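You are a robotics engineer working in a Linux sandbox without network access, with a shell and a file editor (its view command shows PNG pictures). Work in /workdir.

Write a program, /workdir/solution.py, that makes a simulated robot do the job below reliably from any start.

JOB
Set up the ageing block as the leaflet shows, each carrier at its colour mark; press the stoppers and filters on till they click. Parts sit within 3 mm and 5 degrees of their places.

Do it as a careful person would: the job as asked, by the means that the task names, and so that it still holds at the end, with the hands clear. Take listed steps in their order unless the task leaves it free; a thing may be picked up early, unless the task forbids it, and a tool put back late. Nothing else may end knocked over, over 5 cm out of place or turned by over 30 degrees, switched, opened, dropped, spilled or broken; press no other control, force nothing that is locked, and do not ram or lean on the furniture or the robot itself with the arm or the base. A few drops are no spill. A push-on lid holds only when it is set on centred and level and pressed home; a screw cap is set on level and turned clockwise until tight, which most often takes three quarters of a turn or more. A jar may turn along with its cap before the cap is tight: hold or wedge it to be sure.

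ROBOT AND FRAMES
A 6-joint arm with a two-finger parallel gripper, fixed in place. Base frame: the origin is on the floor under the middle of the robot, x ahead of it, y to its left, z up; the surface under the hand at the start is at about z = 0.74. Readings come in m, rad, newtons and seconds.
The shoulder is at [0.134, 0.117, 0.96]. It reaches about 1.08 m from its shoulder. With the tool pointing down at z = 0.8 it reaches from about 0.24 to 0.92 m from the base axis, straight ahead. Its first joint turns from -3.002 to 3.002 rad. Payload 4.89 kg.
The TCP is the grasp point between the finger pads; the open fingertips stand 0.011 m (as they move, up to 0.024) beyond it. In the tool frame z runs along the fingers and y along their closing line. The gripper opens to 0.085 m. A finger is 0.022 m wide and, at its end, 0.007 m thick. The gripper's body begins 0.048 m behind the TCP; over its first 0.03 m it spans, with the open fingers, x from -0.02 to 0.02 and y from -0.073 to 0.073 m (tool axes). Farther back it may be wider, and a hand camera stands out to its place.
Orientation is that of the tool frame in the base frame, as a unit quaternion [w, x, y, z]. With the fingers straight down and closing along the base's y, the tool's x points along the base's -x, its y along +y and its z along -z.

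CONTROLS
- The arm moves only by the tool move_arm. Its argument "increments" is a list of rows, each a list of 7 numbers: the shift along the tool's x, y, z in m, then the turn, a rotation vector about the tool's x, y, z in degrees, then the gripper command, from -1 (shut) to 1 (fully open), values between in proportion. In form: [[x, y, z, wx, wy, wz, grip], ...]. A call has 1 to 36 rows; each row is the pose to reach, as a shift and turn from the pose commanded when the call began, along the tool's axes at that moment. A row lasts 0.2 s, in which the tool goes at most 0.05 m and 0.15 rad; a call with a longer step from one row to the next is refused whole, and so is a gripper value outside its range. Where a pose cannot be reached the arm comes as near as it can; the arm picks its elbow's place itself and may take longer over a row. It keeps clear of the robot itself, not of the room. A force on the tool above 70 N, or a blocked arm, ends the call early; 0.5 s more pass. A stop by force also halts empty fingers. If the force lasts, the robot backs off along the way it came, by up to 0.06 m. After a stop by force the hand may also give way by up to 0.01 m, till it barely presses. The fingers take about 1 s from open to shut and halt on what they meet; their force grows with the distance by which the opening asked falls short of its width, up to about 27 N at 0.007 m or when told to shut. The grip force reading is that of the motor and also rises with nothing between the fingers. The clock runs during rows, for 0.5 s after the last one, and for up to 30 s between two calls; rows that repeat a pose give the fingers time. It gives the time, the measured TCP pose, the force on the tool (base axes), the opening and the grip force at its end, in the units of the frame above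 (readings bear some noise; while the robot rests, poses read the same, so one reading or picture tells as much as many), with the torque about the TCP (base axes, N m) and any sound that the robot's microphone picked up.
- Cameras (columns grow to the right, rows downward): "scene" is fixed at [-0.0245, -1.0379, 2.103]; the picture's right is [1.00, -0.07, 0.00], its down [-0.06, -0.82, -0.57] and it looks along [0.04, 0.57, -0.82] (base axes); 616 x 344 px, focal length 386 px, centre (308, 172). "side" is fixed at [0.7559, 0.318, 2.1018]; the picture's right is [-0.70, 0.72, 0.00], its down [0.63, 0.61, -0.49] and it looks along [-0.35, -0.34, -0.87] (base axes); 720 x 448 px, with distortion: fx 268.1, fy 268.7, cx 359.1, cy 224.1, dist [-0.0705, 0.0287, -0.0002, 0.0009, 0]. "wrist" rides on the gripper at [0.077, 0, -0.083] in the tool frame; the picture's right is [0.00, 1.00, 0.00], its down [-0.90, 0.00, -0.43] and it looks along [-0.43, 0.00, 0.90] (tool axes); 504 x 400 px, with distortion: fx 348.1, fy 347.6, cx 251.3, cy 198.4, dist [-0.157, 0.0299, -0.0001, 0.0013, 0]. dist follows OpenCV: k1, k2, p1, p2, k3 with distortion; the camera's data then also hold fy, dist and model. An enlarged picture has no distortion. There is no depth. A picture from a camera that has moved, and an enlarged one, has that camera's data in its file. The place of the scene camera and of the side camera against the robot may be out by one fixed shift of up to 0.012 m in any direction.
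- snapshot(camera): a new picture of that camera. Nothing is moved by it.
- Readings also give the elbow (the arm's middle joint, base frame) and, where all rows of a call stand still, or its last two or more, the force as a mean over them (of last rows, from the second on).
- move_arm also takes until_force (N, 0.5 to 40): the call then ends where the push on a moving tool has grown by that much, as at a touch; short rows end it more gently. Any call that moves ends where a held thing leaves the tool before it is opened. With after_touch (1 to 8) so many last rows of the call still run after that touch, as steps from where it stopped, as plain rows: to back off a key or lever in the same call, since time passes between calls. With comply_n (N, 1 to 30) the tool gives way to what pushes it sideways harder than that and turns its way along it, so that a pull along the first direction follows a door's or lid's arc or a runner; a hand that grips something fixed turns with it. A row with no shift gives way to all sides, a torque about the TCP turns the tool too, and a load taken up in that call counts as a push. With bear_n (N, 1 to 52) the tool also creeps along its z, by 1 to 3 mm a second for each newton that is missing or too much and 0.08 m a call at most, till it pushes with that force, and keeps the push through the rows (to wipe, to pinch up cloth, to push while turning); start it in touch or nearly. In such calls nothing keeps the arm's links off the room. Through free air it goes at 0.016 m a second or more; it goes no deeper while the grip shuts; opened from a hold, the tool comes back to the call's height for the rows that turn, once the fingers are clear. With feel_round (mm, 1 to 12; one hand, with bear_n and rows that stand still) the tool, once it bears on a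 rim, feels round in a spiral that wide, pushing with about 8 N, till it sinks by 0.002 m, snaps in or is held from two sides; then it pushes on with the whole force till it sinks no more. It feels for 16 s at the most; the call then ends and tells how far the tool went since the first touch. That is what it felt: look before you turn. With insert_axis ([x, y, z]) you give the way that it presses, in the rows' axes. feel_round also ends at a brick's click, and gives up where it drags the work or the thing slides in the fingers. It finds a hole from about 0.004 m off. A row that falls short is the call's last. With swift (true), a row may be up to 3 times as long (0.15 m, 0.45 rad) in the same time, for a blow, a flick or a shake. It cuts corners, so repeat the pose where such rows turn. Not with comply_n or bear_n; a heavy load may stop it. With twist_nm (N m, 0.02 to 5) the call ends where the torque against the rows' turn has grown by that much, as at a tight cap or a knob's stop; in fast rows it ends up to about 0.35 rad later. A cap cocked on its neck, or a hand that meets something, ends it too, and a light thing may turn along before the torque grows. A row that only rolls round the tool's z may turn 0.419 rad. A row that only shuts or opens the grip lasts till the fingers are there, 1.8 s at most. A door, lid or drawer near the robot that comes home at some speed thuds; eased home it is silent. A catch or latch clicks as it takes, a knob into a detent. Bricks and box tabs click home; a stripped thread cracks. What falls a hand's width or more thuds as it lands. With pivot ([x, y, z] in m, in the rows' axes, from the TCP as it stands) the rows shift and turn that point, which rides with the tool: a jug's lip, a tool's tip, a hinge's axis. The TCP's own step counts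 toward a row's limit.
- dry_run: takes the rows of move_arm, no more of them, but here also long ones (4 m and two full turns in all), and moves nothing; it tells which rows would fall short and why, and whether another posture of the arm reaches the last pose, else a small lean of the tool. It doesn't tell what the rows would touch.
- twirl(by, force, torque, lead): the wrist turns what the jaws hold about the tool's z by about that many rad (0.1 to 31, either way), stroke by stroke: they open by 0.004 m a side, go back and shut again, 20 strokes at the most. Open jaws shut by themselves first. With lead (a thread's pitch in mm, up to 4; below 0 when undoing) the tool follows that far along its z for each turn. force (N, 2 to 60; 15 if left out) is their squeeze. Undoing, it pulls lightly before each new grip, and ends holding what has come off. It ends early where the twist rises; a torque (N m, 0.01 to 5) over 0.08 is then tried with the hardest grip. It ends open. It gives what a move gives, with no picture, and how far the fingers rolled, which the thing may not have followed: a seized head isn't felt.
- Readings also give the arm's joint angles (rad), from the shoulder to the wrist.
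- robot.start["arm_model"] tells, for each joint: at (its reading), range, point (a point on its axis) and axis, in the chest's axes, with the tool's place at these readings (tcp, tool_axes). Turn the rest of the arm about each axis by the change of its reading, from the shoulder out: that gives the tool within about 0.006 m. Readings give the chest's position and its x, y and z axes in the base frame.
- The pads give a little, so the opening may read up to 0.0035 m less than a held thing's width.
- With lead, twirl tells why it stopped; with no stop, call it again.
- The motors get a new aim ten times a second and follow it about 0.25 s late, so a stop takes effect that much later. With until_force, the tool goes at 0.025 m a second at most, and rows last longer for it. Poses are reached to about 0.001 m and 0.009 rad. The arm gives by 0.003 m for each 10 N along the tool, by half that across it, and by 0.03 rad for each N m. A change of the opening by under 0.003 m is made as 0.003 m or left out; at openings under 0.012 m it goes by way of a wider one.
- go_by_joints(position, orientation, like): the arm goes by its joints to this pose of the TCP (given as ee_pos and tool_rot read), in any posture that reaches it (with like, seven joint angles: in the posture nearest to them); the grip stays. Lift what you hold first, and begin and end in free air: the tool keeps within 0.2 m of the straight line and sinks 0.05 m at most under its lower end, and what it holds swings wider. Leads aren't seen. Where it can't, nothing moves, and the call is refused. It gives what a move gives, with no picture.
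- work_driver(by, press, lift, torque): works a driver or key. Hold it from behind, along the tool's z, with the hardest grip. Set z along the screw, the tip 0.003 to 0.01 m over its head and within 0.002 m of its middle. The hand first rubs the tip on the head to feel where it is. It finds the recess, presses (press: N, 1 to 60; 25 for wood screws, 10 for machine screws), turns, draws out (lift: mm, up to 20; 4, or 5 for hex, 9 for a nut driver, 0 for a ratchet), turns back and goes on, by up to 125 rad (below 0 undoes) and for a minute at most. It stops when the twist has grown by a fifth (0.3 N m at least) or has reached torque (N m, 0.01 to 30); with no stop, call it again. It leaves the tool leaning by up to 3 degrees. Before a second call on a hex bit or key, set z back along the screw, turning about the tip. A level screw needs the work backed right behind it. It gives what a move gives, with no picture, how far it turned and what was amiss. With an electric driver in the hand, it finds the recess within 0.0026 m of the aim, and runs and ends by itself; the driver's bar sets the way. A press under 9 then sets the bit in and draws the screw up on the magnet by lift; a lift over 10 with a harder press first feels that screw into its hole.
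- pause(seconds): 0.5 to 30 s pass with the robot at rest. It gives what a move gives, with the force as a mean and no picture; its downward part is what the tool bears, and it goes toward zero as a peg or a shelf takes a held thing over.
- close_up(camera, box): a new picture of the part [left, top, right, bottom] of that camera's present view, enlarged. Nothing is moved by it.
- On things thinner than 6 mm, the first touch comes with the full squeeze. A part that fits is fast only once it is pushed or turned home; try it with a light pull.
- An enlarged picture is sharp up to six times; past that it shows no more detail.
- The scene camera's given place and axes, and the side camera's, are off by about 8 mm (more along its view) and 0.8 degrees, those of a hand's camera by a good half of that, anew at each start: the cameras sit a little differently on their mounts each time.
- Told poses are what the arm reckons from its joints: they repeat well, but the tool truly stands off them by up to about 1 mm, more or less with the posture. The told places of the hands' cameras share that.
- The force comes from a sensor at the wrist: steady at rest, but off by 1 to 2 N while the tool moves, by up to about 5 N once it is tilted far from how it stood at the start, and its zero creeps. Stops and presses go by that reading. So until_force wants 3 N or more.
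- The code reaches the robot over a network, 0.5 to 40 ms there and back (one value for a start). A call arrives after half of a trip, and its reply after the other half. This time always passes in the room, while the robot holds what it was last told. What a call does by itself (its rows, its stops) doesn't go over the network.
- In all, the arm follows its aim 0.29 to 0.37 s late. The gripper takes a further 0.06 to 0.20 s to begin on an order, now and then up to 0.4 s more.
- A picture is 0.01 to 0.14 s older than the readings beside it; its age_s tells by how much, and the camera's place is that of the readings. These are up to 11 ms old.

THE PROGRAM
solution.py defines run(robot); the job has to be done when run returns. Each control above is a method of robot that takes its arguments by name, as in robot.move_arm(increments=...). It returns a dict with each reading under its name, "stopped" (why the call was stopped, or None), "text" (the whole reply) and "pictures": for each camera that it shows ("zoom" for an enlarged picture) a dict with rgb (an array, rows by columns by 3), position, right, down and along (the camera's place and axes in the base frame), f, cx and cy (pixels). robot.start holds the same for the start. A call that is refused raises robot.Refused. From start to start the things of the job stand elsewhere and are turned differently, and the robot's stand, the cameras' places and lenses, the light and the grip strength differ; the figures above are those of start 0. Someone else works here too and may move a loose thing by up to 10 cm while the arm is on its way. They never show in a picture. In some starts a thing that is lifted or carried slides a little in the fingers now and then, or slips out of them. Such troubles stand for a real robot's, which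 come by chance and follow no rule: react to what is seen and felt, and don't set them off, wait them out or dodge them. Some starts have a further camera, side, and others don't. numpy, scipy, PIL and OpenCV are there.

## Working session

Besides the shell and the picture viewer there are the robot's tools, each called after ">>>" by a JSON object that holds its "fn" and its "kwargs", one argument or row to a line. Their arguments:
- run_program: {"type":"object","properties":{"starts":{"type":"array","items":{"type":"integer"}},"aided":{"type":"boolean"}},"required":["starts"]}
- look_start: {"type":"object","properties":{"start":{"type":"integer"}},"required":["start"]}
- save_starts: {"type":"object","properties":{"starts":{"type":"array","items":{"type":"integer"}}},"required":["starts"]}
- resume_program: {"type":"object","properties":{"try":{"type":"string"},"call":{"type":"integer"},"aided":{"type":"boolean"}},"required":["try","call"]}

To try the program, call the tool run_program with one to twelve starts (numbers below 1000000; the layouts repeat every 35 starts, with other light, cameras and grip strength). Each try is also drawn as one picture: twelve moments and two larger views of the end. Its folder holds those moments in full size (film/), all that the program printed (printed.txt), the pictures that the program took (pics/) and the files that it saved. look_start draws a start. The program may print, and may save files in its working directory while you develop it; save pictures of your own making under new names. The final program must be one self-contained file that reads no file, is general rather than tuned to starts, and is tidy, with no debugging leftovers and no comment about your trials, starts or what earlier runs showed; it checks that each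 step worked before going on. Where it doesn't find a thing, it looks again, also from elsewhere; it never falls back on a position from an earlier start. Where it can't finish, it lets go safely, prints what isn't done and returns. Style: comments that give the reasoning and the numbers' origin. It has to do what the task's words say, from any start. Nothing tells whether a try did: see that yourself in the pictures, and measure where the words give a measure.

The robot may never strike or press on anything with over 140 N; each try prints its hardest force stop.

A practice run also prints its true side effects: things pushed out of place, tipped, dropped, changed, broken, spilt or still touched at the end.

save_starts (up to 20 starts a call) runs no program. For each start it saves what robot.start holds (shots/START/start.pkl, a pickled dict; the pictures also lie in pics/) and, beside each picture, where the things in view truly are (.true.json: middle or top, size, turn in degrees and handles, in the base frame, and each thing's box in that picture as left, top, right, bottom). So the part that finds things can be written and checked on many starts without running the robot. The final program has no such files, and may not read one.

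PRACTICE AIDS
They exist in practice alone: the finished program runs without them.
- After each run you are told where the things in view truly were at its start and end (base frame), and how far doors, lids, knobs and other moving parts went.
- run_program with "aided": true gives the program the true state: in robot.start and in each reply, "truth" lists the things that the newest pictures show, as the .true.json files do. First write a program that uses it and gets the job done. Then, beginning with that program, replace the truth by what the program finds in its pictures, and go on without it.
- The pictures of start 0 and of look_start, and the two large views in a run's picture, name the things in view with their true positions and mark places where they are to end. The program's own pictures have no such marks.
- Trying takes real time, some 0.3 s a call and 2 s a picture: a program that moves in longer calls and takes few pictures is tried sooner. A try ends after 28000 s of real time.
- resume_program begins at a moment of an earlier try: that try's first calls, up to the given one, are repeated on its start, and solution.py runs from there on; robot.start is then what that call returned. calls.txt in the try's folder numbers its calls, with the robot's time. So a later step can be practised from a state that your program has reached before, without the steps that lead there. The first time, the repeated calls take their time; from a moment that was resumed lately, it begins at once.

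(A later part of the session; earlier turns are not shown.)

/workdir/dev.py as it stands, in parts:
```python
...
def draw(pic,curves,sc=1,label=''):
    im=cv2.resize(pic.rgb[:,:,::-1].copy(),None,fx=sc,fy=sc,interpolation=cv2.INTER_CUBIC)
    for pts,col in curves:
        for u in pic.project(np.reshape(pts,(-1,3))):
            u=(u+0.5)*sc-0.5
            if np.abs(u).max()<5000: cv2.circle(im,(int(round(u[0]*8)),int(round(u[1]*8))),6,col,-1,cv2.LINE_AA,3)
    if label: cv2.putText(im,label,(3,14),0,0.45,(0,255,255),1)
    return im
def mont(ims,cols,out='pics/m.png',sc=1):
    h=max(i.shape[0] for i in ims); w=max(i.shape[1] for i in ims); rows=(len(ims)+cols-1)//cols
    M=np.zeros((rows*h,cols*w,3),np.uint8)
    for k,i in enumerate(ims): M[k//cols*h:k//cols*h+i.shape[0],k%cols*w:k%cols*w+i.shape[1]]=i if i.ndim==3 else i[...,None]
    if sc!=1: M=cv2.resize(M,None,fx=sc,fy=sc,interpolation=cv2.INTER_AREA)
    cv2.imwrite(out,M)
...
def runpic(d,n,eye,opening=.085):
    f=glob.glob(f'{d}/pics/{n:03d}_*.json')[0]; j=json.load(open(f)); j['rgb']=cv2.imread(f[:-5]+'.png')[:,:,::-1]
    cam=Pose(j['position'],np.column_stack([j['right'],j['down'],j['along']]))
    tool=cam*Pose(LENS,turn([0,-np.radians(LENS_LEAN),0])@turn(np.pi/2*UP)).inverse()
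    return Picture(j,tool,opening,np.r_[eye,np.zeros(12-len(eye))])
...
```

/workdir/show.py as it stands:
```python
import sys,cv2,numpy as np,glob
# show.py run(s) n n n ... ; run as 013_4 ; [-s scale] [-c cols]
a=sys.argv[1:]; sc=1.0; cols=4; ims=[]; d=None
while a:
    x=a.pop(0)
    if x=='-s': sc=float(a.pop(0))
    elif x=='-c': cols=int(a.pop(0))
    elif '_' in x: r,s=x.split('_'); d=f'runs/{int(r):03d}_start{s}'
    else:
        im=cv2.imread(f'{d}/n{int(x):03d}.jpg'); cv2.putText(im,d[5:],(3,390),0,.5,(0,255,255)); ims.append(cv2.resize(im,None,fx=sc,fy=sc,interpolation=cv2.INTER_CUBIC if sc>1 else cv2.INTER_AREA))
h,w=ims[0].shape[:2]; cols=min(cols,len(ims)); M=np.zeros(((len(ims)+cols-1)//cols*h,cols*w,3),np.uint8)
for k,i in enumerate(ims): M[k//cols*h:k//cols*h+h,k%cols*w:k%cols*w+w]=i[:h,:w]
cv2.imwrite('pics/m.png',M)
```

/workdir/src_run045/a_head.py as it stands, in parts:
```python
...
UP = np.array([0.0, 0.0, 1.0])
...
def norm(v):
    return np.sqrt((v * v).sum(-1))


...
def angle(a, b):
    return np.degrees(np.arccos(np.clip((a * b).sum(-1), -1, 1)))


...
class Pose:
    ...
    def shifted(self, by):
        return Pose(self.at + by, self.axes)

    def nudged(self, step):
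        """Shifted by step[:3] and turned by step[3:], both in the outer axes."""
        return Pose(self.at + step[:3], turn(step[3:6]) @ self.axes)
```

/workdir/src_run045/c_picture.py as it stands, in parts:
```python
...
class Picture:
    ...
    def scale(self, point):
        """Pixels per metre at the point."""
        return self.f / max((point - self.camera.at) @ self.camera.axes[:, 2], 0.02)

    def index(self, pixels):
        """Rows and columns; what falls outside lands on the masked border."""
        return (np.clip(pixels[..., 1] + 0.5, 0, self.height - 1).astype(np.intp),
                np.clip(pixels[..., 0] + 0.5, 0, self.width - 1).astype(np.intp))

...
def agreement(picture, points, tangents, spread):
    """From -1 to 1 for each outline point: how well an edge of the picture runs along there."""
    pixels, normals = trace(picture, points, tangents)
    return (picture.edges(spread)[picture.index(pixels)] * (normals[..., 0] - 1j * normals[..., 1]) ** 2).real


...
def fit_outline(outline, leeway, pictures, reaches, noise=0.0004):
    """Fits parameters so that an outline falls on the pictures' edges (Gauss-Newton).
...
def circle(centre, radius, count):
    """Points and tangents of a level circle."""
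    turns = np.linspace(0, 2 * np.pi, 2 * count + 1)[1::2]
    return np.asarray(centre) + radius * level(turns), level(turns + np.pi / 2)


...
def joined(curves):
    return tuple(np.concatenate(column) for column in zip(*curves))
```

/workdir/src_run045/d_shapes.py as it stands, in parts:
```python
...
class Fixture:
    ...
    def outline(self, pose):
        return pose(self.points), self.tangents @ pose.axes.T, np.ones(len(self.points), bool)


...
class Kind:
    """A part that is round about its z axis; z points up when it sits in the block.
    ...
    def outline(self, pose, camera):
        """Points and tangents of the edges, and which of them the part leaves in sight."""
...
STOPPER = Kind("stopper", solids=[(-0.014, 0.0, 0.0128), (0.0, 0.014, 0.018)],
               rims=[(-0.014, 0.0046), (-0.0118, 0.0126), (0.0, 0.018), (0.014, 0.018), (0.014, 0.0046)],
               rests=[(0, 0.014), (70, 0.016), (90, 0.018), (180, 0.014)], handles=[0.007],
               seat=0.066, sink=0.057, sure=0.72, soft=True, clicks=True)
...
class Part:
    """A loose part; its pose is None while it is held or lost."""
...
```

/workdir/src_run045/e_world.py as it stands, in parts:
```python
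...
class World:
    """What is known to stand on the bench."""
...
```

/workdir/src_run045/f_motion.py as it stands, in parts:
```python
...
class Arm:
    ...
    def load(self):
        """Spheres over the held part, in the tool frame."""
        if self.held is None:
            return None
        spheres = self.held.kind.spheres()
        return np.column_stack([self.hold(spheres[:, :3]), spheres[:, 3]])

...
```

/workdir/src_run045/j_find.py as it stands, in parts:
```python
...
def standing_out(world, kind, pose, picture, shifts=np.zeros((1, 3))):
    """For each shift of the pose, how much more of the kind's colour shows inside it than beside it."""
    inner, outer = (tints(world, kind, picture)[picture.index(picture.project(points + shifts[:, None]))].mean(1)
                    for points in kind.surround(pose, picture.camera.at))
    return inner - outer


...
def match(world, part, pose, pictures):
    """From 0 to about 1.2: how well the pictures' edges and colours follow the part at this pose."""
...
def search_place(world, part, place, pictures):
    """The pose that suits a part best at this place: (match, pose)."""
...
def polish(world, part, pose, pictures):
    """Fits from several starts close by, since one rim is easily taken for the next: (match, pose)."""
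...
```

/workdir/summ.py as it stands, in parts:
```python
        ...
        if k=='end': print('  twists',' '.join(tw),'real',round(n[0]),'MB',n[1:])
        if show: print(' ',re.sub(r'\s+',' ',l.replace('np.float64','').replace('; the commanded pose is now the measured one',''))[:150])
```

```bash
cd /workdir && cat src/c_picture.py src/g_survey.py src/h_clutter.py
```

```text
# ---------------------------------------------------------------- pictures

class Picture:
    """A wrist picture without distortion, with its camera's pose and the fingers masked."""

    def __init__(self, data, tool, opening, errors):
        self.rgb = np.ascontiguousarray(data["rgb"])
        self.height, self.width = self.rgb.shape[:2]
        self.f = data["f"]
        # The given centre counts from the picture's corner; indices count from a pixel's middle.
        self.centre = np.array([data["cx"], data["cy"]]) - 0.5
        if "dist" in data:
            lens = np.array([[self.f, 0, self.centre[0]], [0, data["fy"], self.centre[1]], [0, 0, 1]])
            plain = np.array([[self.f, 0, self.centre[0]], [0, self.f, self.centre[1]], [0, 0, 1]])
            maps = cv2.initUndistortRectifyMap(lens, np.asarray(data["dist"], float), None, plain,
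                                               (self.width, self.height), cv2.CV_32FC1)
            self.rgb = cv2.remap(self.rgb, *maps, cv2.INTER_CUBIC, borderMode=cv2.BORDER_REPLICATE)
        axes = np.column_stack([data["right"], data["down"], data["along"]])
        self.tool, self.told = tool, Pose(data["position"], Rotation.from_matrix(axes).as_matrix())
        self.camera = self.corrected(errors)
        self.open = np.pad(np.ones((self.height - 4, self.width - 4), bool), 2)
        for low, high in finger_boxes(opening):
            self.cover(strayed(tool, errors[6:])(grid(*zip(low - 0.001, high + 0.001))))

    def corrected(self, errors):
        """The camera's pose for these errors: its shift and turn on the mount, then the joints' zeros."""
        return strayed(self.tool, errors[6:]) * self.tool.inverse() * self.told * Pose(errors[:3], turn(errors[3:6]))

    def cover(self, corners):
        """Leaves out what lies behind the convex thing with these corners."""
        mask = np.zeros(self.open.shape, np.uint8)
        cv2.fillConvexPoly(mask, cv2.convexHull(np.clip(self.project(corners), -9999, 9999).astype(np.int32)), 1)
        self.leave_out(mask)

    def strike_out(self, lines):
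        """Leaves out these lines (each an array of points) and 0.0012 m on both sides of them."""
        mask = np.zeros(self.open.shape, np.uint8)
        for line in lines:
            if ((line - self.camera.at) @ self.camera.axis > 0.03).all():
                pixels = np.clip(np.round(self.project(line)), -9999, 9999).astype(np.int32)
                cv2.polylines(mask, [pixels], False, 1, max(int(0.0024 * self.scale(line.mean(0))), 3))
        self.leave_out(mask)

    def leave_out(self, mask):
        self.open &= mask == 0
        self.edges.cache_clear()

    def project(self, points):
        local = (points - self.camera.at) @ self.camera.axes
        return local[..., :2] / np.maximum(local[..., 2:], 1e-3) * self.f + self.centre

    def scale(self, point):
        """Pixels per metre at the point."""
        return self.f / max((point - self.camera.at) @ self.camera.axes[:, 2], 0.02)

    def index(self, pixels):
        """Rows and columns; what falls outside lands on the masked border."""
        return (np.clip(pixels[..., 1] + 0.5, 0, self.height - 1).astype(np.intp),
                np.clip(pixels[..., 0] + 0.5, 0, self.width - 1).astype(np.intp))

    def shows(self, points):
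        return self.open[self.index(self.project(points))]

    # Derived images are large, so only those used last are kept.
    @functools.lru_cache(8)
    def smooth(self, blur=1.0):
        return cv2.GaussianBlur(self.rgb.astype(np.float32), (0, 0), blur)

    def colours(self, points):
        """The colours at those of the points that the picture shows."""
        index = self.index(self.project(points))
        return self.smooth()[index][self.open[index]]

    def slopes(self, blur):
        """The squares of the gradients as complex numbers, summed over the colours."""
        image = contrast(self.smooth(blur))
        return ((cv2.Sobel(image, -1, 1, 0) + 1j * cv2.Sobel(image, -1, 0, 1)) ** 2).sum(-1) / 64

    def grain(self):
        """The slope (grey levels a pixel) below which an edge can't be told from the grain."""
        power = np.abs(self.slopes(1.0))
        return float(np.clip(4.5 * np.sqrt(np.percentile(power[self.open] if self.open.any() else power, 30)), 1.2, 5))

    def sharp_edges(self):
        """Edge directions as complex numbers: twice the gradient's angle, length up to 1.

        The length saturates so that faint glass counts like a black hole."""
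        field = self.slopes(1.0)
        # A shadow's soft edge is as steep in a blurred picture; only what a sharp one adds counts.
        power = np.maximum(np.sqrt(np.abs(field)) - np.sqrt(np.abs(self.slopes(3.5))), 0) ** 2
        floor = np.maximum((0.75 * self.grain) ** 2, 0.35 * cv2.dilate(power, np.ones((3, 3))))
        return (field * power / (power + floor) / (0.75 * np.abs(field) + 1e-9)).astype(np.complex64)

    @functools.lru_cache(12)
    def edges(self, spread):
        """The edge directions widened by spread (pixels), for a coarse search."""
        sharp = self.sharp_edges * self.open
        soft = cv2.GaussianBlur(np.dstack([sharp.real, sharp.imag]), (0, 0), spread)
        field = (soft[..., 0] + 1j * soft[..., 1]) * float(np.hypot(1, spread / 1.5))
        return field / np.maximum(1, np.abs(field)) * self.open


def contrast(rgb):
    """Brightness and two colour differences; colour is weighted up, since shadows have none."""
    mix = np.array([[0.33, 0.9, -0.4], [0.34, -0.9, -0.4], [0.33, 0.0, 0.8]], np.float32)
    return rgb @ mix


def sample(image, pixels):
    """Bilinear samples at an (n, m, 2) array of pixels."""
    pixels = pixels.astype(np.float32)
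    return cv2.remap(image, pixels[..., 0], pixels[..., 1], cv2.INTER_LINEAR, borderMode=cv2.BORDER_REPLICATE)


def trace(picture, points, tangents):
    """Outline points in a picture, with their unit normals there."""
    pixels = picture.project(points)
    along = unit(picture.project(points + 1e-4 * tangents) - pixels)
    return pixels, np.stack([-along[..., 1], along[..., 0]], -1)


def agreement(picture, points, tangents, spread):
    """From -1 to 1 for each outline point: how well an edge of the picture runs along there."""
    pixels, normals = trace(picture, points, tangents)
    return (picture.edges(spread)[picture.index(pixels)] * (normals[..., 0] - 1j * normals[..., 1]) ** 2).real


def nearest_edges(picture, pixels, normals, reach):
    """For each outline point the offset (pixels) of the likeliest edge across it, and a weight."""
    steps = np.arange(-np.ceil(reach) - 2, np.ceil(reach) + 2.1, 0.5)
    line = pixels[:, None] + steps[None, :, None] * normals[:, None]
    along = np.stack([normals[:, 1], -normals[:, 0]], -1)[:, None]
    rows = [contrast(sample(picture.smooth(0.8), line + k * along)) for k in (-1.5, 0, 1.5)]
    mean = sum(rows) / 3
    slope = norm(mean[:, 2:] - mean[:, :-2])
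    askew = norm(rows[2] - rows[0])[:, 1:-1] / 3
    middle, before, after = slope[:, 1:-1], slope[:, :-2], slope[:, 2:]
    peak = (middle >= before) & (middle > after) & (askew[:, 1:-1] < 0.6 * middle)
    peak &= picture.open[picture.index(line[:, 2:-2])]
    strength = peak * middle ** 2 / (middle ** 2 + (1.5 * picture.grain) ** 2)
    best = (strength * middle ** 0.25 * np.exp(-(steps[2:-2] / reach) ** 2)).argmax(1)
    pick = np.arange(len(pixels)), best
    bow = np.minimum(before[pick] - 2 * middle[pick] + after[pick], -1e-6)
    return steps[2:-2][best] + np.clip(0.25 * (before[pick] - after[pick]) / bow, -0.25, 0.25), strength[pick]


def fit_outline(outline, leeway, pictures, reaches, noise=0.0004):
    """Fits parameters so that an outline falls on the pictures' edges (Gauss-Newton).

    outline(x, picture) gives points, tangents and which are in sight; x starts at 0 and is held
    there with the deviations in leeway. reaches (m) say how far edges are sought in each round.
    Returns x, its deviations and the share of the outline that lies on edges in each picture."""
    leeway = np.asarray(leeway, float)
    x, free = np.zeros(len(leeway)), np.flatnonzero(leeway)
    deviation, shares = leeway.copy(), np.zeros(len(pictures))
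    for reach in reaches:
        slopes, offsets, weights, widths = [], [], [], []
        for k, picture in enumerate(pictures):
            points, tangents, seen = outline(x, picture)
            seen = seen & picture.shows(points)
            shares[k] = 0
            if seen.sum() < 8:
                continue
            pixels, normals = trace(picture, points[seen], tangents[seen])
            scale = picture.scale(points[seen].mean(0))
            width = max(reach * scale, 1.5)
            offset, weight = nearest_edges(picture, pixels, normals, width)
            shares[k] = np.mean(weight * (np.abs(offset) < max(0.0006 * scale, 1.2)))
            slope = np.empty((len(pixels), len(free)))
            for column, j in enumerate(free):
                moved = outline(x + 1e-5 * (np.arange(len(x)) == j), picture)[0]
                slope[:, column] = ((picture.project(moved[seen]) - pixels) * normals).sum(1) / 1e-5
            spread = np.hypot(noise * scale, 0.7)
            slopes.append(slope / spread), offsets.append(offset / spread)
            weights.append(weight), widths.append(np.full(len(offset), 0.35 * width / spread))
        if not slopes:
            break
        slope, offset, weight, width = map(np.concatenate, (slopes, offsets, weights, widths))
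        step, prior = np.zeros(len(free)), leeway[free] ** -2.0
        for loosen in (3, 2, 1, 1, 1):
            robust = weight / (1 + ((offset - slope @ step) / (loosen * width)) ** 2) ** 2
            normal = slope.T @ (slope * robust[:, None]) + np.diag(prior)
            step = np.linalg.solve(normal, slope.T @ (robust * offset) - prior * x[free])
        x[free] += step
        deviation[free] = np.sqrt(np.diag(np.linalg.inv(normal)))
    return x, deviation, shares


def circle(centre, radius, count):
    """Points and tangents of a level circle."""
    turns = np.linspace(0, 2 * np.pi, 2 * count + 1)[1::2]
    return np.asarray(centre) + radius * level(turns), level(turns + np.pi / 2)


def polyline(corners, step):
    """Points and tangents along straight stretches, short of their corners."""
    points, tangents = [], []
    for a, b in zip(np.array(corners[:-1], float), np.array(corners[1:], float)):
        count = max(int(round(norm(b - a) / step)), 1)
        points.append(a + (b - a) * ((np.arange(count) + 0.5) / count)[:, None])
        tangents.append(np.tile(unit(b - a), (count, 1)))
    return np.vstack(points), np.vstack(tangents)


def rectangle(x0, x1, y0, y1, z, step):
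    return polyline([(x0, y0, z), (x1, y0, z), (x1, y1, z), (x0, y1, z), (x0, y0, z)], step)


def joined(curves):
    return tuple(np.concatenate(column) for column in zip(*curves))


# ---------------------------------------------------------------- maps of level planes

class Chart:
    """A level grid over the bench, onto which pictures are laid."""

    def __init__(self, middle, yaw, size, cell):
        self.cell = cell
        self.shape = tuple(int(length / cell) for length in size)
        self.axes = turn(yaw * UP)
        self.yaw = yaw
        self.corner = np.asarray(middle) * (1, 1, 0) - self.axes[:, :2] @ (np.array(self.shape) * cell / 2)

    def points(self, z, cells=None):
        cells = np.moveaxis(np.indices(self.shape), 0, -1) if cells is None else np.asarray(cells)
        return self.corner + z * UP + self.cell * cells @ self.axes[:, :2].T

    def cells(self, points):
        return (points - self.corner) @ self.axes[:, :2] / self.cell

    def pixels(self, picture, z):
        """Where each cell lies in the picture, by the plane's homography."""
        plane = np.column_stack([self.cell * self.axes[:, :2], self.corner + z * UP - picture.camera.at])
        across, down, depth = (picture.camera.axes.T @ plane).astype(np.float32)
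        i, j = np.arange(self.shape[0], dtype=np.float32)[:, None], np.arange(self.shape[1], dtype=np.float32)
        far = np.maximum(depth[0] * i + depth[1] * j + depth[2], 1e-3)
        return np.stack([(row[0] * i + row[1] * j + row[2]) / far * np.float32(picture.f) + np.float32(middle)
                         for row, middle in zip((across, down), picture.centre)], -1)

    def edges(self, pictures, z):
        """The pictures' mean edge directions, as they would run if they lay at height z."""
        total, count = np.zeros(self.shape, np.complex64), np.zeros(self.shape, np.float32)
        for picture in pictures:
            pixels = self.pixels(picture, z)
            rows, columns = picture.index(pixels)
            i, j = np.nonzero(picture.open[rows, columns][:-1, :-1])
            field = picture.edges(1.2)[rows[i, j], columns[i, j]]
            slope = np.sqrt(field)
            first, second = pixels[i + 1, j] - pixels[i, j], pixels[i, j + 1] - pixels[i, j]
            laid = (slope.real * first[:, 0] + slope.imag * first[:, 1]
                    + 1j * (slope.real * second[:, 0] + slope.imag * second[:, 1])) ** 2
            # Near views are sharper and count more.
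            weight = np.minimum(np.abs(first[:, 0] * second[:, 1] - first[:, 1] * second[:, 0])
                                / (self.cell * 900) ** 2, 1)
            total[i, j] += weight * laid / (np.abs(laid) + 1e-9) * np.abs(field)
            count[i, j] += weight
        return total / np.maximum(count, 0.15)

    def colours(self, pictures, z):
        """The pictures' mean log colour at height z, and which cells they show."""
        total, count = np.zeros((*self.shape, 3), np.float32), np.zeros(self.shape, np.float32)
        for picture in pictures:
            pixels = self.pixels(picture, z)
            shown = picture.open[picture.index(pixels)]
            total += np.log(sample(picture.smooth(), pixels) + 8) * shown[..., None]
            count += shown
        return total / np.maximum(count, 1)[..., None], count > 0

    def peaks(self, field, most):
        cells = np.argwhere((field == ndimage.maximum_filter(field, int(0.025 / self.cell))) & (field > 0))
        return cells[np.argsort(-field[tuple(cells.T)])[:most]]

    def scan(self, field, points, tangents, yaws, most):
        """The best places of a level outline in a field of edges: (score, point, yaw) for each."""
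        spectrum = fft.fft2(field)
        best, best_yaw = np.full(self.shape, -1.0, np.float32), np.zeros(self.shape)
        for yaw in yaws:
            axes = turn((yaw - self.yaw) * UP)
            cells = np.round(points @ axes[:2].T / self.cell).astype(int)
            along = tangents @ axes[:2].T
            stencil = np.zeros(self.shape, np.complex64)
            np.add.at(stencil, tuple(cells.T), -(along[:, 0] + 1j * along[:, 1]) ** 2 / len(points))
            score = fft.ifft2(spectrum * np.conj(fft.fft2(stencil))).real
            best_yaw[score > best] = yaw
            best = np.maximum(best, score)
        return [(best[tuple(cell)], self.points(0, cell), best_yaw[tuple(cell)]) for cell in self.peaks(best + 1, most)]


def scan_fixture(fixture, chart, pictures, yaws=np.radians(np.arange(0, 360, 4))):
    """The likeliest pose of a fixture on the chart, and its score."""
    field = chart.edges(pictures, fixture.top)
    score, at, yaw = chart.scan(field, fixture.points, fixture.tangents, yaws, 1)[0]
    return Pose(at + fixture.top * UP, turn(yaw * UP)), score


def fit_fixture(fixture, pose, pictures, reaches=(0.005, 0.003, 0.0015, 0.001), height=0.001):
    x, _, shares = fit_outline(lambda x, picture: fixture.outline(pose.nudged(x)),
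                               [0.005, 0.005, height, 0, 0, 0.05], pictures, reaches)
    return pose.nudged(x), shares


def bench_chart(world):
    """A chart of all that the arm can reach on both sides of the block."""
    middle = bearing(world.fixtures[BLOCK].at)
    return Chart(SHOULDER + 0.70 * level(middle), middle, (0.9, 1.44), 0.002)


def bench_colour(world, pictures):
    """The usual log colour round the block; it takes the camera's cast and the light out of others."""
    block = world.fixtures[BLOCK]
    chart = Chart(block.at - 0.05 * level(bearing(block.at)), bearing(block.at), (0.3, 0.7), 0.005)
    colour, shown = chart.colours(pictures, BENCH)
    return np.median(colour[shown], 0)


def find_boards(world, pictures):
    """Adds the two boards to the world, by the holes in their racks."""
    chart = bench_chart(world)
    for board in (TUBE_BOARD, CARRIER_BOARD):
        pose, _ = scan_fixture(board, chart, pictures, np.radians(np.arange(0, 360, 3)))
        pose, shares = fit_fixture(board, pose, pictures)
        # A rack looks much the same when turned round; the edge of its board tells the front.
        (x0, y0, _), (x1, y1, z) = board.boxes[1]
        points, tangents = rectangle(x0, x1, y0, y1, z, 0.005)
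        ways = [pose, pose * Pose(np.zeros(3), turn(np.pi * UP))]
        pose = max(ways, key=lambda way: sum(agreement(picture, way(points), tangents @ way.axes.T, 1.5).sum()
                                             for picture in pictures))
        if shares.max() > 0.55:
            world.fixtures[board] = pose


# ---------------------------------------------------------------- first look round

def overlook(arm, yaw, radius, height, lean):
    """A picture from above the bench, with the camera at this radius and height."""
    axes = hand_axes(yaw, lean)
    arm.travel(Pose(SHOULDER * (1, 1, 0) + radius * level(yaw) + height * UP - axes @ LENS, axes))
    return arm.snapshot()


def find_block(arm):
    """Pans along the bench from high up till the block shows."""
    first, best = bearing(arm.pose.at), (None, 0)
    for off in (0, -30, 30, -60, 60, -90, 90, -120, 120):
        yaw = np.clip(first + np.radians(off), -2.0, 2.0)
        picture = overlook(arm, yaw, 0.48, 1.30, 12)
        chart = Chart(SHOULDER + 0.72 * level(yaw), yaw, (0.8, 1.0), 0.0025)
        pose, _ = scan_fixture(BLOCK, chart, [picture])
        pose, shares = fit_fixture(BLOCK, pose, [picture], height=0.012)
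        score = shares[0] * picture.shows(pose(BLOCK.points)).mean()
        best = max(best, (pose, score), key=lambda found: found[1])
        if score > 0.75:
            break
    if best[1] < 0.5:
        raise Trouble("the ageing block is not to be seen")
    return Pose(best[0].at * (1, 1, 0) + BLOCK.top * UP, best[0].axes)


def views_round(arm, block):
    """Tool poses that show the block from all round, from near and far, with the hand kept high."""
    views = [view for view in arm.viewpoints(block.at, span(0.26, 0.46, 0.04), (12, 25, 38, 50))
             if arm.lowest(inverse(view[0].at, view[0].axes)[0][None])[0] > CRUISE]
    wishes = ((-80, 25, 0.26), (-40, 50, 0.46), (-40, 25, 0.26), (0, 25, 0.46), (0, 12, 0.26),
              (0, 50, 0.34), (40, 50, 0.46), (40, 25, 0.26), (80, 25, 0.26), (80, 38, 0.46))
    for yaw, slant, distance in wishes if views else ():
        wanted = hand_axes(bearing(block.at) + np.radians(yaw), slant)
        yield min(views, key=lambda view: angle(view[1], wanted[:, 2]) + 0.4 * angle(view[0].axes[:, 1], wanted[:, 1])
                  + 200 * abs(norm(view[0](LENS) - block.at) - distance))[0]


def calibrate(arm, block):
    """Finds the errors of the camera's mount and of the joints. Returns the block's pose and the pictures.

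    An error of the mount turns with the hand, while one of a joint or of the block doesn't, so views
    from many sides tell them apart; near and far views tell a shift from a turn."""
    pictures, traced = [], []
    for pose in views_round(arm, block):
        arm.travel(pose)
        picture = arm.close_up(block(grid((-0.13, 0.13), (-0.055, 0.04), (-0.045, 0))), 0.012)
        yaws = np.arctan2(block.axes[1, 0], block.axes[0, 0]) + np.radians(span(-6, 6, 2))
        seen, _ = scan_fixture(BLOCK, Chart(block.at, 0, (0.4, 0.4), 0.0015), [picture], yaws)
        seen, shares = fit_fixture(BLOCK, seen, [picture], height=0.012)
        if shares[0] > 0.5 and norm(seen.at - block.at) < 0.05:
            pictures.append(picture), traced.append(picture.project(seen(BLOCK.points[::8])))
    if len(pictures) < 4:
        raise Trouble("the block can't be made out from near by")

    def seen_as(x, picture):
        """The block's pose as the picture would have it, for a step of the block and the errors in x."""
        return picture.camera * picture.corrected(x[6:]).inverse() * block.nudged(x[:6])

    # The block's height is known. The mount is off by some 5 mm (more along its view) and half a degree,
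    # and each joint by what moves the tool 1 mm; the first and last turn bench and hand as wholes.
    leeway = np.array([0.02, 0.02, 0.0005, 1e-5, 1e-5, 0.1, 0.005, 0.005, 0.012, 0.01, 0.01, 0.01,
                       1e-5, 0.0015, 0.002, 0.004, 0.004, 1e-5])
    rough = least_squares(lambda x: np.concatenate(
        [x / leeway] + [(picture.project(seen_as(x, picture)(BLOCK.points[::8])) - pixels).ravel()
                        for picture, pixels in zip(pictures, traced)]), 0 * leeway, x_scale=leeway).x
    fine, _, shares = fit_outline(lambda x, picture: BLOCK.outline(seen_as(rough + x, picture)),
                                  leeway, pictures, (0.002, 0.001, 0.001))
    note("calibration", (rough + fine)[6:] * 1000, shares)
    if np.median(shares) < 0.5:
        raise Trouble("the views of the block don't agree")
    x = rough + fine
    arm.errors = x[6:]
    for picture in pictures:
        picture.camera = picture.corrected(arm.errors)
    return block.nudged(x[:6]), pictures


def survey(arm, middle, turned=0.0):
    """Two rows of overlapping pictures of the bench on both sides of the bearing middle."""
    far = [overlook(arm, middle + np.radians(off + turned), 0.66, 1.20, 7) for off in span(-42, 42, 10.5)[::-1]]
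    near = [overlook(arm, middle + np.radians(off + turned), 0.44, 1.20, 1) for off in span(-42, 42, 14)]
    return far, near



# ---------------------------------------------------------------- what else is in the way

def disparities(left, right, count):
    """By how many pixels (up to count) each spot of the left image lies further left in the right one."""
    matcher = cv2.StereoSGBM_create(0, count, 5, P1=300, P2=2400, uniquenessRatio=15, preFilterCap=31,
                                    speckleWindowSize=60, speckleRange=1, mode=cv2.STEREO_SGBM_MODE_HH4)
    # It is worked out in overlapping bands of rows, which takes a third of the memory.
    band, overlap = 85, 20
    pair = [np.pad(image, ((overlap, overlap), (count, 0), (0, 0)), "edge") for image in (left, right)]
    bands = [matcher.compute(*[image[top:top + band + 2 * overlap] for image in pair])[overlap:-overlap, count:]
             for top in range(0, len(left), band)]
    return np.vstack(bands) / 16


def stereo_points(left, right, nearest=0.13):
    """Points on surfaces with a pattern or an edge that both pictures show."""
    base = right.camera.at - left.camera.at
    along = left.camera.axis + right.camera.axis
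    x = unit(base)
    z = unit(along - (along @ x) * x)
    axes = np.column_stack([x, np.cross(z, x), z])
    # Both pictures are laid onto one plane parallel to the line between them, at 0.7 of their size.
    f, size = 0.7 * left.f, np.array([440, 340])
    rays = (np.dstack([np.indices(size[::-1])[::-1].transpose(1, 2, 0) - size / 2, np.full(size[::-1], f)])
            @ axes.T / f)
    count = 16 * int(f * norm(base) / nearest / 16 + 1)
    images, masks = [], []
    for picture in (left, right):
        pixels = picture.project(picture.camera.at + rays)
        masks.append(picture.open[picture.index(pixels)])
        images.append(sample(picture.smooth(0.8), pixels).astype(np.uint8))
    forth = disparities(*images, count)
    back = disparities(images[1][:, ::-1], images[0][:, ::-1], count)[:, ::-1]
    rows, columns = np.indices(forth.shape)
    match = np.clip(np.round(columns - forth).astype(int), 0, size[0] - 1)
    first = images[0].astype(np.float32)
    second = sample(images[1].astype(np.float32), np.dstack([columns - forth, rows]))
    # A match counts where the pattern across the picture is above the grain and alike in both.
    a, b = (cv2.Sobel(image, -1, 1, 0) / 8 for image in (first, second))
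    mean = lambda v: cv2.blur(v.sum(-1), (7, 7))
    alike = 2 * mean(a * b) / (mean(a * a) + mean(b * b) + 0.1 * left.grain ** 2)
    whole = cv2.erode((masks[0] & masks[1][rows, match]).astype(np.uint8), np.ones((7, 7))) > 0
    good = whole & (forth > 8) & (np.abs(back[rows, match] - forth) < 1) & (alike > 0.7)
    depth = f * norm(base) / np.maximum(forth, 1)
    # Near points are thinned out evenly, or a speck of false matches would pass for a surface.
    good &= (0.7549 * rows + 0.5698 * columns) % 1 < (depth / 0.38) ** 2
    return left.camera.at + rays[good] * depth[good, None]


def crowded(points):
    return points[cKDTree(points).query_ball_point(points, 0.012, return_length=True) > 25]


def stereo_cloud(rows):
    """Points above the bench, from neighbouring pictures in each row; lone ones are dropped."""
    points = np.vstack([stereo_points(a, b) for row in rows for a, b in zip(row, row[1:])])
    points = crowded(points[(points[:, 2] > BENCH + 0.016) & (norm(points[:, :2]) < 1.35)])
    # A repeated pattern gives specks in mid air; what truly stands higher than the parts is large.
    high = points[:, 2] > 0.92
    high[high] = cKDTree(points).query_ball_point(points[high], 0.035, return_length=True) < 120
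    return points[~high]


def map_clutter(world, keep=True):
    """What the known things don't account for is taken as clutter; stereo smears edges by some 12 mm.

    With keep, their points are dropped for good, so that they leave no ghosts when they move."""
    rest = world.cloud[world.gaps(world.cloud, within=0.02) > 0.014]
    world.set_clutter(crowded(rest))
    if keep:
        world.cloud = rest
```

```bash
cd /workdir && awk '$1>=160 && $1<=300' runs/045_start1110/log.txt | sed 's/np.float64//g; s/; the commanded.*//' | cut -c1-150;  awk '$1>=930 && $1<=1240' runs/045_start1110/log.txt | sed 's/np.float64//g; s/; the commanded.*//' | cut -c1-130; python3 show.py -c 4 -s 0.75 45_1110 57 58 59 60
```

```text
164 inspect filter 1.136 [ 0.73  -0.412  0.759] 0.2049 0.0004918 
164 candidate filter 1.096 [ 0.893 -0.325  0.753] 
175 inspect filter 1.177 [ 0.894 -0.325  0.751] 0.1646 0.001322 
175 candidate filter 1.111 [ 0.93  -0.437  0.752] 
186 inspect filter 1.103 [ 0.93  -0.437  0.751] 0.1687 0.001353 
186 candidate stopper 1.123 [ 0.657 -0.159  0.754] 
198 inspect stopper 1.009 [ 0.657 -0.16   0.754] 0.2434 0.0004454 
198 candidate stopper 1.175 [0.641 0.03  0.754] 
209 inspect stopper 1.011 [0.641 0.029 0.754] 0.1427 0.0005613 
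209 candidate stopper 0.9693 [0.874 0.143 0.756] 
221 inspect stopper 0.6482 [0.874 0.142 0.756] 70.57 0.001117 
229 inspect stopper 0.565 [0.874 0.142 0.755] 70.35 0.0003981 
241 inspect stopper 0.9181 [0.874 0.142 0.756] 70.1 0.000392 
241 candidate tube 0.9047 [0.693 0.122 0.803] 
254 inspect tube 0.9982 [0.694 0.12  0.803] 0.05495 0.002195 
254 candidate tube 0.8932 [0.877 0.062 0.795] 
269 inspect tube 1.016 [0.878 0.062 0.795] 0.1188 0.0006162 
269 candidate tube 1.019 [ 0.678 -0.053  0.795] 
284 inspect tube 0.995 [ 0.678 -0.054  0.795] 0.1095 0.001356 
284 candidate thermometer 0.4469 [ 0.951 -0.535  0.747] 
298 inspect thermometer 0.5868 [ 0.952 -0.536  0.749] 81.02 0.004266 
934 push 15 0.4236 [-0.6 -0.8  1.5] 0.0335 False 
937 !! snap stopped in row 12: the force on the tool changed by as much as was asked
937 push 22 -0.8751 [-0.7 -0.5  3.1] 0.0335 True 
947 sits stopper [0.827 0.863] [ 0.343 -0.446 -0.428] 0.1432 [n055]
951 twist 0.3308 0.8358 [-0.21   0.114  0.209] 62 24.27 [n056]
960 inspect stopper 0.7315 [0.874 0.142 0.756] 70.93 0.0003005 
960 plan stopper 6.143 False 5.463 19.07 20 
970 hover stopper [0.851] 0.0002308 True [n057]
975 grip stopper 0.0324 0.036 5.463 4.2 [ 0.6 -1.   1.4] 
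975 taken stopper 0.384 [ 0.152 -0.343 -0.055] [-0.063 -0.005 -0.074] [0.004 0.007] [n058]
990 set down stopper [ 0.496 -0.363 -1.313] stopped in row 8: the force on the tool changed by as much as was asked
1000 inspect stopper 0.885 [ 0.694 -0.023  0.756] 70.37 0.002802 
1007 inspect stopper 0.9024 [ 0.694 -0.023  0.756] 70.3 0.0001427 
1007 plan stopper 2.179 True 0.1406 55.3 15 
1019 hover stopper [0.899] 0.0003225 True [n059]
1024 grip stopper 0.032 0.036 0.1406 5.4 [-0.6 -0.1  3.4] 
1024 taken stopper 0.8233 [ 0.187 -0.025  0.247] [0.043 0.012 0.004] [0.011 0.029] [n060]
1032 held stopper 0.8165 [ 0.276 -0.843  0.746] [ 0.02   0.077 -0.007] first 0.8165 other 0.8166 [n061]
1032 target 0.9694 [ 0.278 -0.201  0.   ] [ 0.025 -0.506] [n062]
1042 held stopper 0.8225 [ 0.155 -0.104  0.222] [ 0.01   0.196 -0.005] first 0.8225 other 0.831 [n063]
1053 push 15 0.7799 [ 0.5 -0.5  0.9] 0.0331 False 
1056 !! snap stopped in row 12: the force on the tool changed by as much as was asked
1056 push 22 -0.6198 [-0.6  0.1  1.3] 0.0331 True 
1068 sits stopper [0.873 0.797] [ 0.486 -0.401 -0.646] 0.1077 [n064]
1072 twist 0.1654 0.7976 [-1.141  0.2    0.351] 62 28.66 [n065]
1082 inspect filter 1.14 [ 0.73  -0.412  0.759] 0.2619 0.000362 
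1082 plan filter 0.05004 True 0 0.2619 1.189e-05 
1089 hover filter [0.959] 0.0002699 True [n066]
1094 grip filter 0 0.024 0 23.8 [-0.3 -0.5  0.7] 
1098 TROUBLE the fingers didn't get hold of the filter 
1114 inspect filter 1.185 [ 0.894 -0.325  0.751] 0.2677 0.0001651 
1114 plan filter 0.1232 True 0.03516 7.69 7.5 
1120 hover filter [0.921] 0.0003023 True [n067]
1125 grip filter 0.0238 0.024 0.03516 30 [ 1.  -1.2  0.8] 
1125 taken filter 0.8325 [ 0.245 -1.256 -0.039] [-0.445  0.004 -0.069] [0.004 0.   ] [n068]
1132 held filter 0.8699 [0.026 0.523 0.022] [-0.017  0.437  0.009] first 0.8699 other 0.8718 [n069]
1132 target 0.9504 [ 0.131 -0.614  0.   ] [ 0.909 -0.941] [n070]
1145 !! snap stopped in row 11: the force on the tool changed by as much as was asked
1145 push 15 -0.2307 [-0.1 -0.8  1.5] 0.0238 True 
1154 sits filter [0.917 0.926] [ 1.113 -0.897 -0.052] 0.5195 [n071]
1158 twist 0.1893 0.8168 [ 0.116 -1.162 -0.081] 62 20.18 [n072]
1169 inspect filter 1.174 [ 0.93  -0.437  0.752] 0.1402 0.0004158 
1169 plan filter 0.3745 True 0.1406 15.13 15 
1176 hover filter [0.907] 0.0002526 True [n073]
1180 grip filter 0.0238 0.024 0.1406 30.1 [ 0.2 -0.3  0.8] 
1180 taken filter 0.8922 [-0.305 -1.619  0.08 ] [-0.301  0.006 -0.085] [0.003 0.   ] [n074]
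1188 held filter 0.8766 [0.312 0.178 0.427] [-0.037  0.419  0.025] first 0.8766 other 0.8673 [n075]
1188 target 0.9406 [ 0.086 -0.056  0.   ] [ 0.429 -0.503] [n076]
1201 push 15 0.8779 [-0.3 -1.3  1.3] 0.0238 False 
1204 !! snap stopped in row 12: the force on the tool changed by as much as was asked
1204 push 22 -0.4209 [ 0.4 -0.4  2.9] 0.0238 True 
1213 sits filter [0.908 0.931] [ 0.841 -0.392  0.047] 0.7223 [n077]
1217 twist 0.5591 0.7987 [ 0.179 -0.498 -0.024] 62 15.73 [n078]
1227 inspect filter 0.02313 [ 0.728 -0.403  0.759] 89.5 0.02104 
```

View /workdir/pics/m.png

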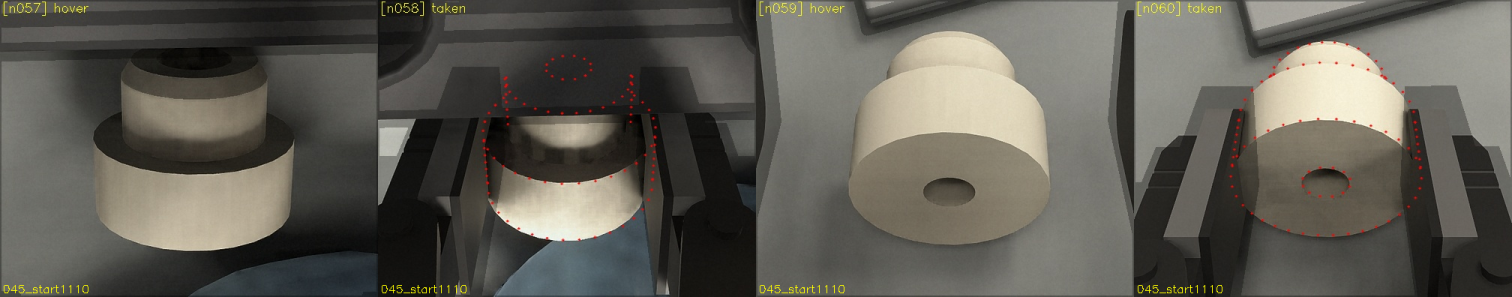

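```bash
cd /workdir && python3 - <<'E'
import glob,re,numpy as np
S=dict(thermometer=.39,tube=.68,carrier=.70,stopper=.72,filter=.9)
for f in sorted(glob.glob('runs/0[3-4]?_start*/log.txt')):
    if int(f[5:8])<34 or '036_start48' in f: continue
    L=open(f).read().split('\n'); seq=[]
    def flush():
        if seq and any(.7<c<1 for _,_,c,_,_ in seq): print(f[5:-8],seq[0][1],seq[0][0],[(round(c,2),round(a*1000,1)) for _,_,c,a,_ in seq],seq[-1][4])
    for a in L:
        m=re.match(r'(\d+) inspect (\w+) ([\d.e-]+) \[(.*)\] ([\d.e-]+) ([\d.e-]+)',a)
        if m: seq.append((m[1],m[2],float(m[3])/S[m[2]],float(m[6]),m[4]+' tilt '+m[5]))
        else: flush(); seq=[]
E
```

```text
034_start60 stopper 180 [(0.99, 2.1), (0.87, 0.4), (1.34, 0.4)] 0.875 0.144 0.756 tilt 69.95
035_start95 stopper 180 [(0.98, 1.7), (0.84, 0.4), (1.24, 0.5)] 0.876 0.142 0.754 tilt 69.85
040_start1059 carrier 389 [(0.82, 172.9), (0.91, 176.3), (0.92, 2.0), (1.33, 0.5)]  0.939 -0.596  0.749 tilt 81
041_start1059 carrier 778 [(0.65, 174.9), (0.79, 178.7), (0.61, 178.3)]  0.772 -0.918  0.751 tilt 95
041_start1059 carrier 890 [(0.93, 7.3)]  0.707 -0.725  0.744 tilt 91.63
041_start1060 stopper 186 [(0.93, 1.2), (1.12, 0.2)] 0.831 0.036 0.755 tilt 70.28
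045_start1110 stopper 221 [(0.9, 1.1), (0.78, 0.4), (1.28, 0.4)] 0.874 0.142 0.756 tilt 70.1
```

```bash
cd /workdir && python3 - <<'E'
import cv2,numpy as np,glob,json
d='runs/045_start1110/pics/'
ims=[]
for f in sorted(glob.glob(d+'*_zoom.json')):
    j=json.load(open(f)); p=np.array(j['position']); a=np.array(j['along']); v=np.array([.874,.142,.756])-p
    x=v@j['right']/(v@a)*j['f']+j['cx']; y=v@j['down']/(v@a)*j['f']+j['cy']
    if abs(x-252)<60 and abs(y-200)<60:
        im=cv2.resize(cv2.imread(f[:-5]+'.png'),(302,240)); cv2.putText(im,f[-13:-10],(3,16),0,.6,(0,255,255)); ims.append(im); print(f[-13:-10],(v/np.linalg.norm(v)).round(2),np.linalg.norm(v).round(2))
ims=(ims+[0*ims[0]]*10)[:10]
cv2.imwrite('pics/m.png',np.vstack([np.hstack(ims[:5]),np.hstack(ims[5:])]))
E
```

```text
150 [ 0.41  0.48 -0.78] 0.27
152 [ 0.55 -0.31 -0.78] 0.27
154 [ 0.62  0.11 -0.78] 0.27
157 [ 0.01  0.63 -0.77] 0.27
159 [-0.08  0.25 -0.97] 0.27
163 [ 0.22 -0.59 -0.78] 0.27
292 [ 0.03  0.72 -0.69] 0.3
510 [ 0.62 -0.11 -0.78] 0.27
512 [ 0.22  0.59 -0.77] 0.27
515 [ 0.65 -0.01 -0.76] 0.16
518 [ 0.83 -0.02 -0.56] 0.13
```

View /workdir/pics/m.png

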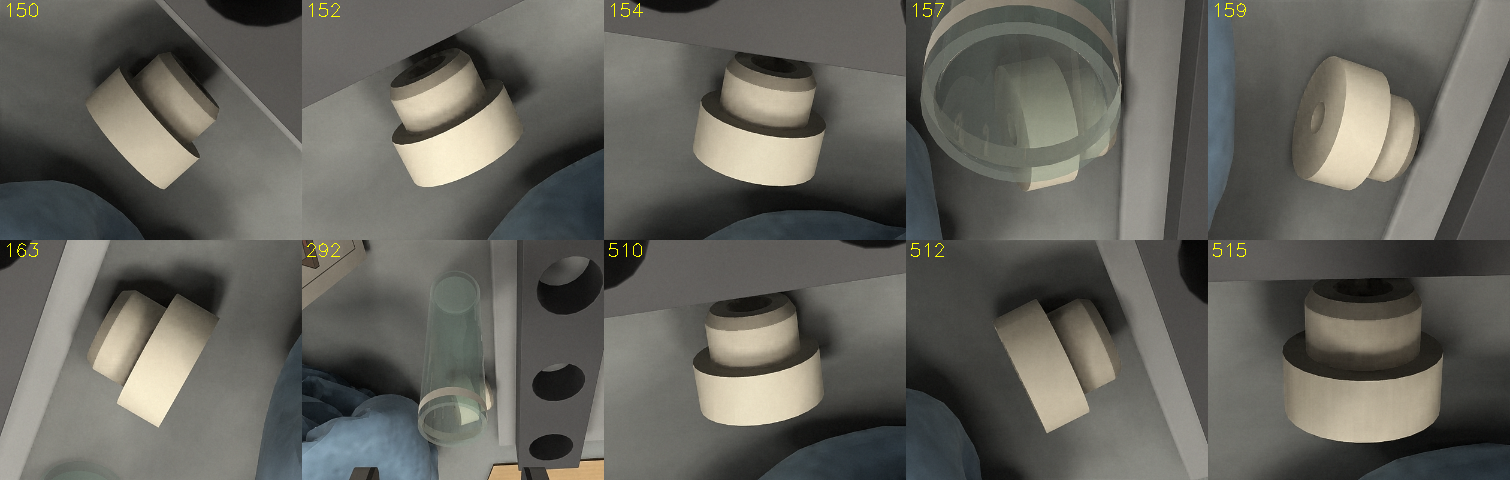

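```bash
cd /workdir && grep calibration runs/045_start1110/log.txt | cut -c1-200; python3 - <<'E'
from dev import *
d='runs/045_start1110'
l=[l for l in open(d+'/log.txt') if 'calibration' in l][0]
err=np.array([float(x) for x in l.split('[')[1].split(']')[0].split()])/1000
P=[runpic(d,n,err,.085) for n in (150,152,154,510,512,159)]
w=World(); w.bench_colour=np.log(np.array([112,114,108.])+8); part=Part(STOPPER)
s,pose=search_place(w,part,np.array([.874,.142,0]),P[:2]); s,pose=polish(w,part,pose,P); print(s,pose.at,angle(pose.axis,UP))
ims=[]
for p in P:
    pts,tan,seen=STOPPER.outline(pose,p.camera.at); sp=round(max(0.0004*p.scale(pose.at),.7),1)
    ag=agreement(p,pts[seen],tan[seen],sp); print(ag.mean(),standing_out(w,STOPPER,pose,p))
    ims.append(draw(p,[(pts[seen][ag>.4],(0,255,0)),(pts[seen][ag<=.4],(0,0,255))]))
mont(ims,3)
E
```

```text
77 calibration [ 2.562 -0.641 -5.929  3.345  3.793 -0.58  -0.     0.137  0.224  0.923 -0.526 -0.   ] [0.996 0.995 0.997 0.998 0.997 0.99  0.997 0.998 0.997 0.997] 
0.8149181510533399 [0.8735 0.1422 0.7556] 70.56694318585399
0.2994701929777532 [0.4229]
0.4330154773133999 [0.606]
0.4545153125270933 [0.6262]
0.4463353695849191 [0.6317]
0.5123867508009424 [0.5316]
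0.5371251325317848 [0.8389]
```

View /workdir/pics/m.png

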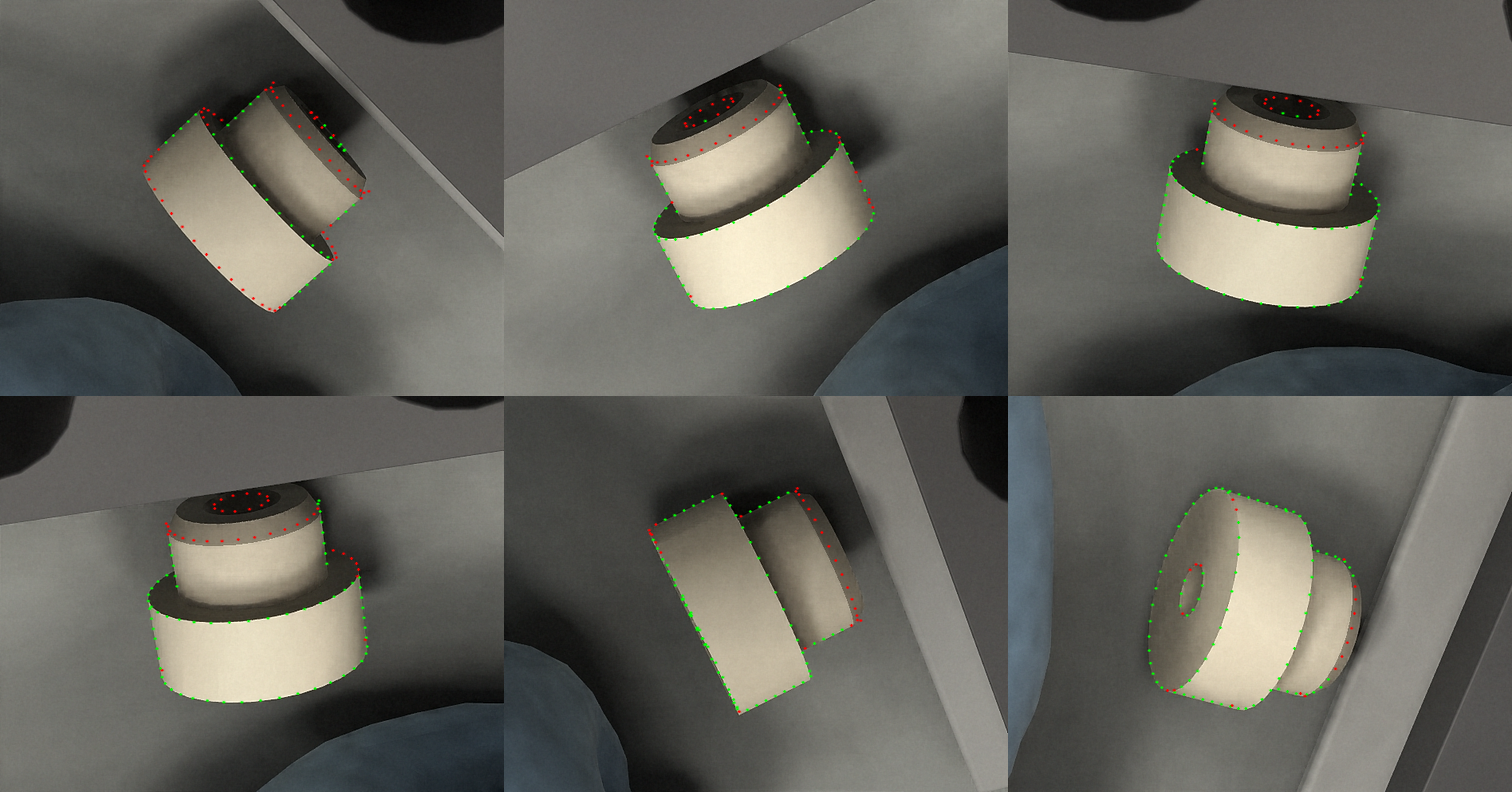

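```bash
cd /workdir && python3 - <<'E'
from dev import *
d='runs/045_start1110'
l=[l for l in open(d+'/log.txt') if 'calibration' in l][0]
err=np.array([float(x) for x in l.split('[')[1].split(']')[0].split()])/1000
P=[runpic(d,n,err,.085) for n in (150,152,154,510,512,159,163)]
w=World(); w.bench_colour=np.log(np.array([112,114,108.])+8); part=Part(STOPPER)
s,pose=search_place(w,part,np.array([.874,.142,0]),P[:2]); s,pose=polish(w,part,pose,P)
def kind(v):
    k=Kind("s",solids=[(-0.014,0.0,0.0128),(0,0.014,0.018)],rims=[(-0.014,.0064),(-0.014,.0108),(-.011,.0126),(0,.018),(.014,.018),(.014,.0046)],sure=.72)
    k.rims=joined([circle((0,0,z),r,n) for z,r,n in [(-.014+v[4],.0064+v[0],15),(-.014+v[4],.0108+v[1],26),(-.011+v[2],.0126+v[3],30),(0,.018,36),(.014,.018,36),(.014,.0046,12)]])
    return k
def outline(x,p):
    k=P.index(p); return kind(x[6:11]).outline(pose.nudged(x[:6]).shifted(x[11+3*k:14+3*k]),p.camera.at)
x,dv,sh=fit_outline(outline,[.002]*3+[.05]*3+[.002]*4+[.0001]+[.0005]*21,P,(.002,.001,.0006,.0004))
print(x[6:11]*1000,dv[6:11]*1000,sh)
K=Kind("s",solids=[(-0.014,0.0,0.0128),(0,0.014,0.018)],rims=[(-0.014,.0064+x[6]),(-0.014,.0108+x[7]),(-.011+x[8],.0126+x[9]),(0,.018),(.014,.018),(.014,.0046)],sure=.72)
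old=dict(STOPPER.__dict__)
for name,r in (('old',old['rims']),('new',K.rims)):
    STOPPER.rims=r
    print(name,[round(float(polish(w,part,pose,[P[a],P[b]])[0]),3) for a,b in ((0,1),(2,4),(3,4),(5,6),(0,2))])
E
```

```text
[ 0.1143  0.1479 -0.0259  0.2008 -0.0367] [0.1644 0.1086 0.0609 0.106  0.0537] [0.8516 0.8363 0.8892 0.8691 0.9164 0.8973 0.9324]
old [0.737, 0.829, 0.831, 0.962, 0.759]
new [0.774, 0.876, 0.894, 0.997, 0.804]
```

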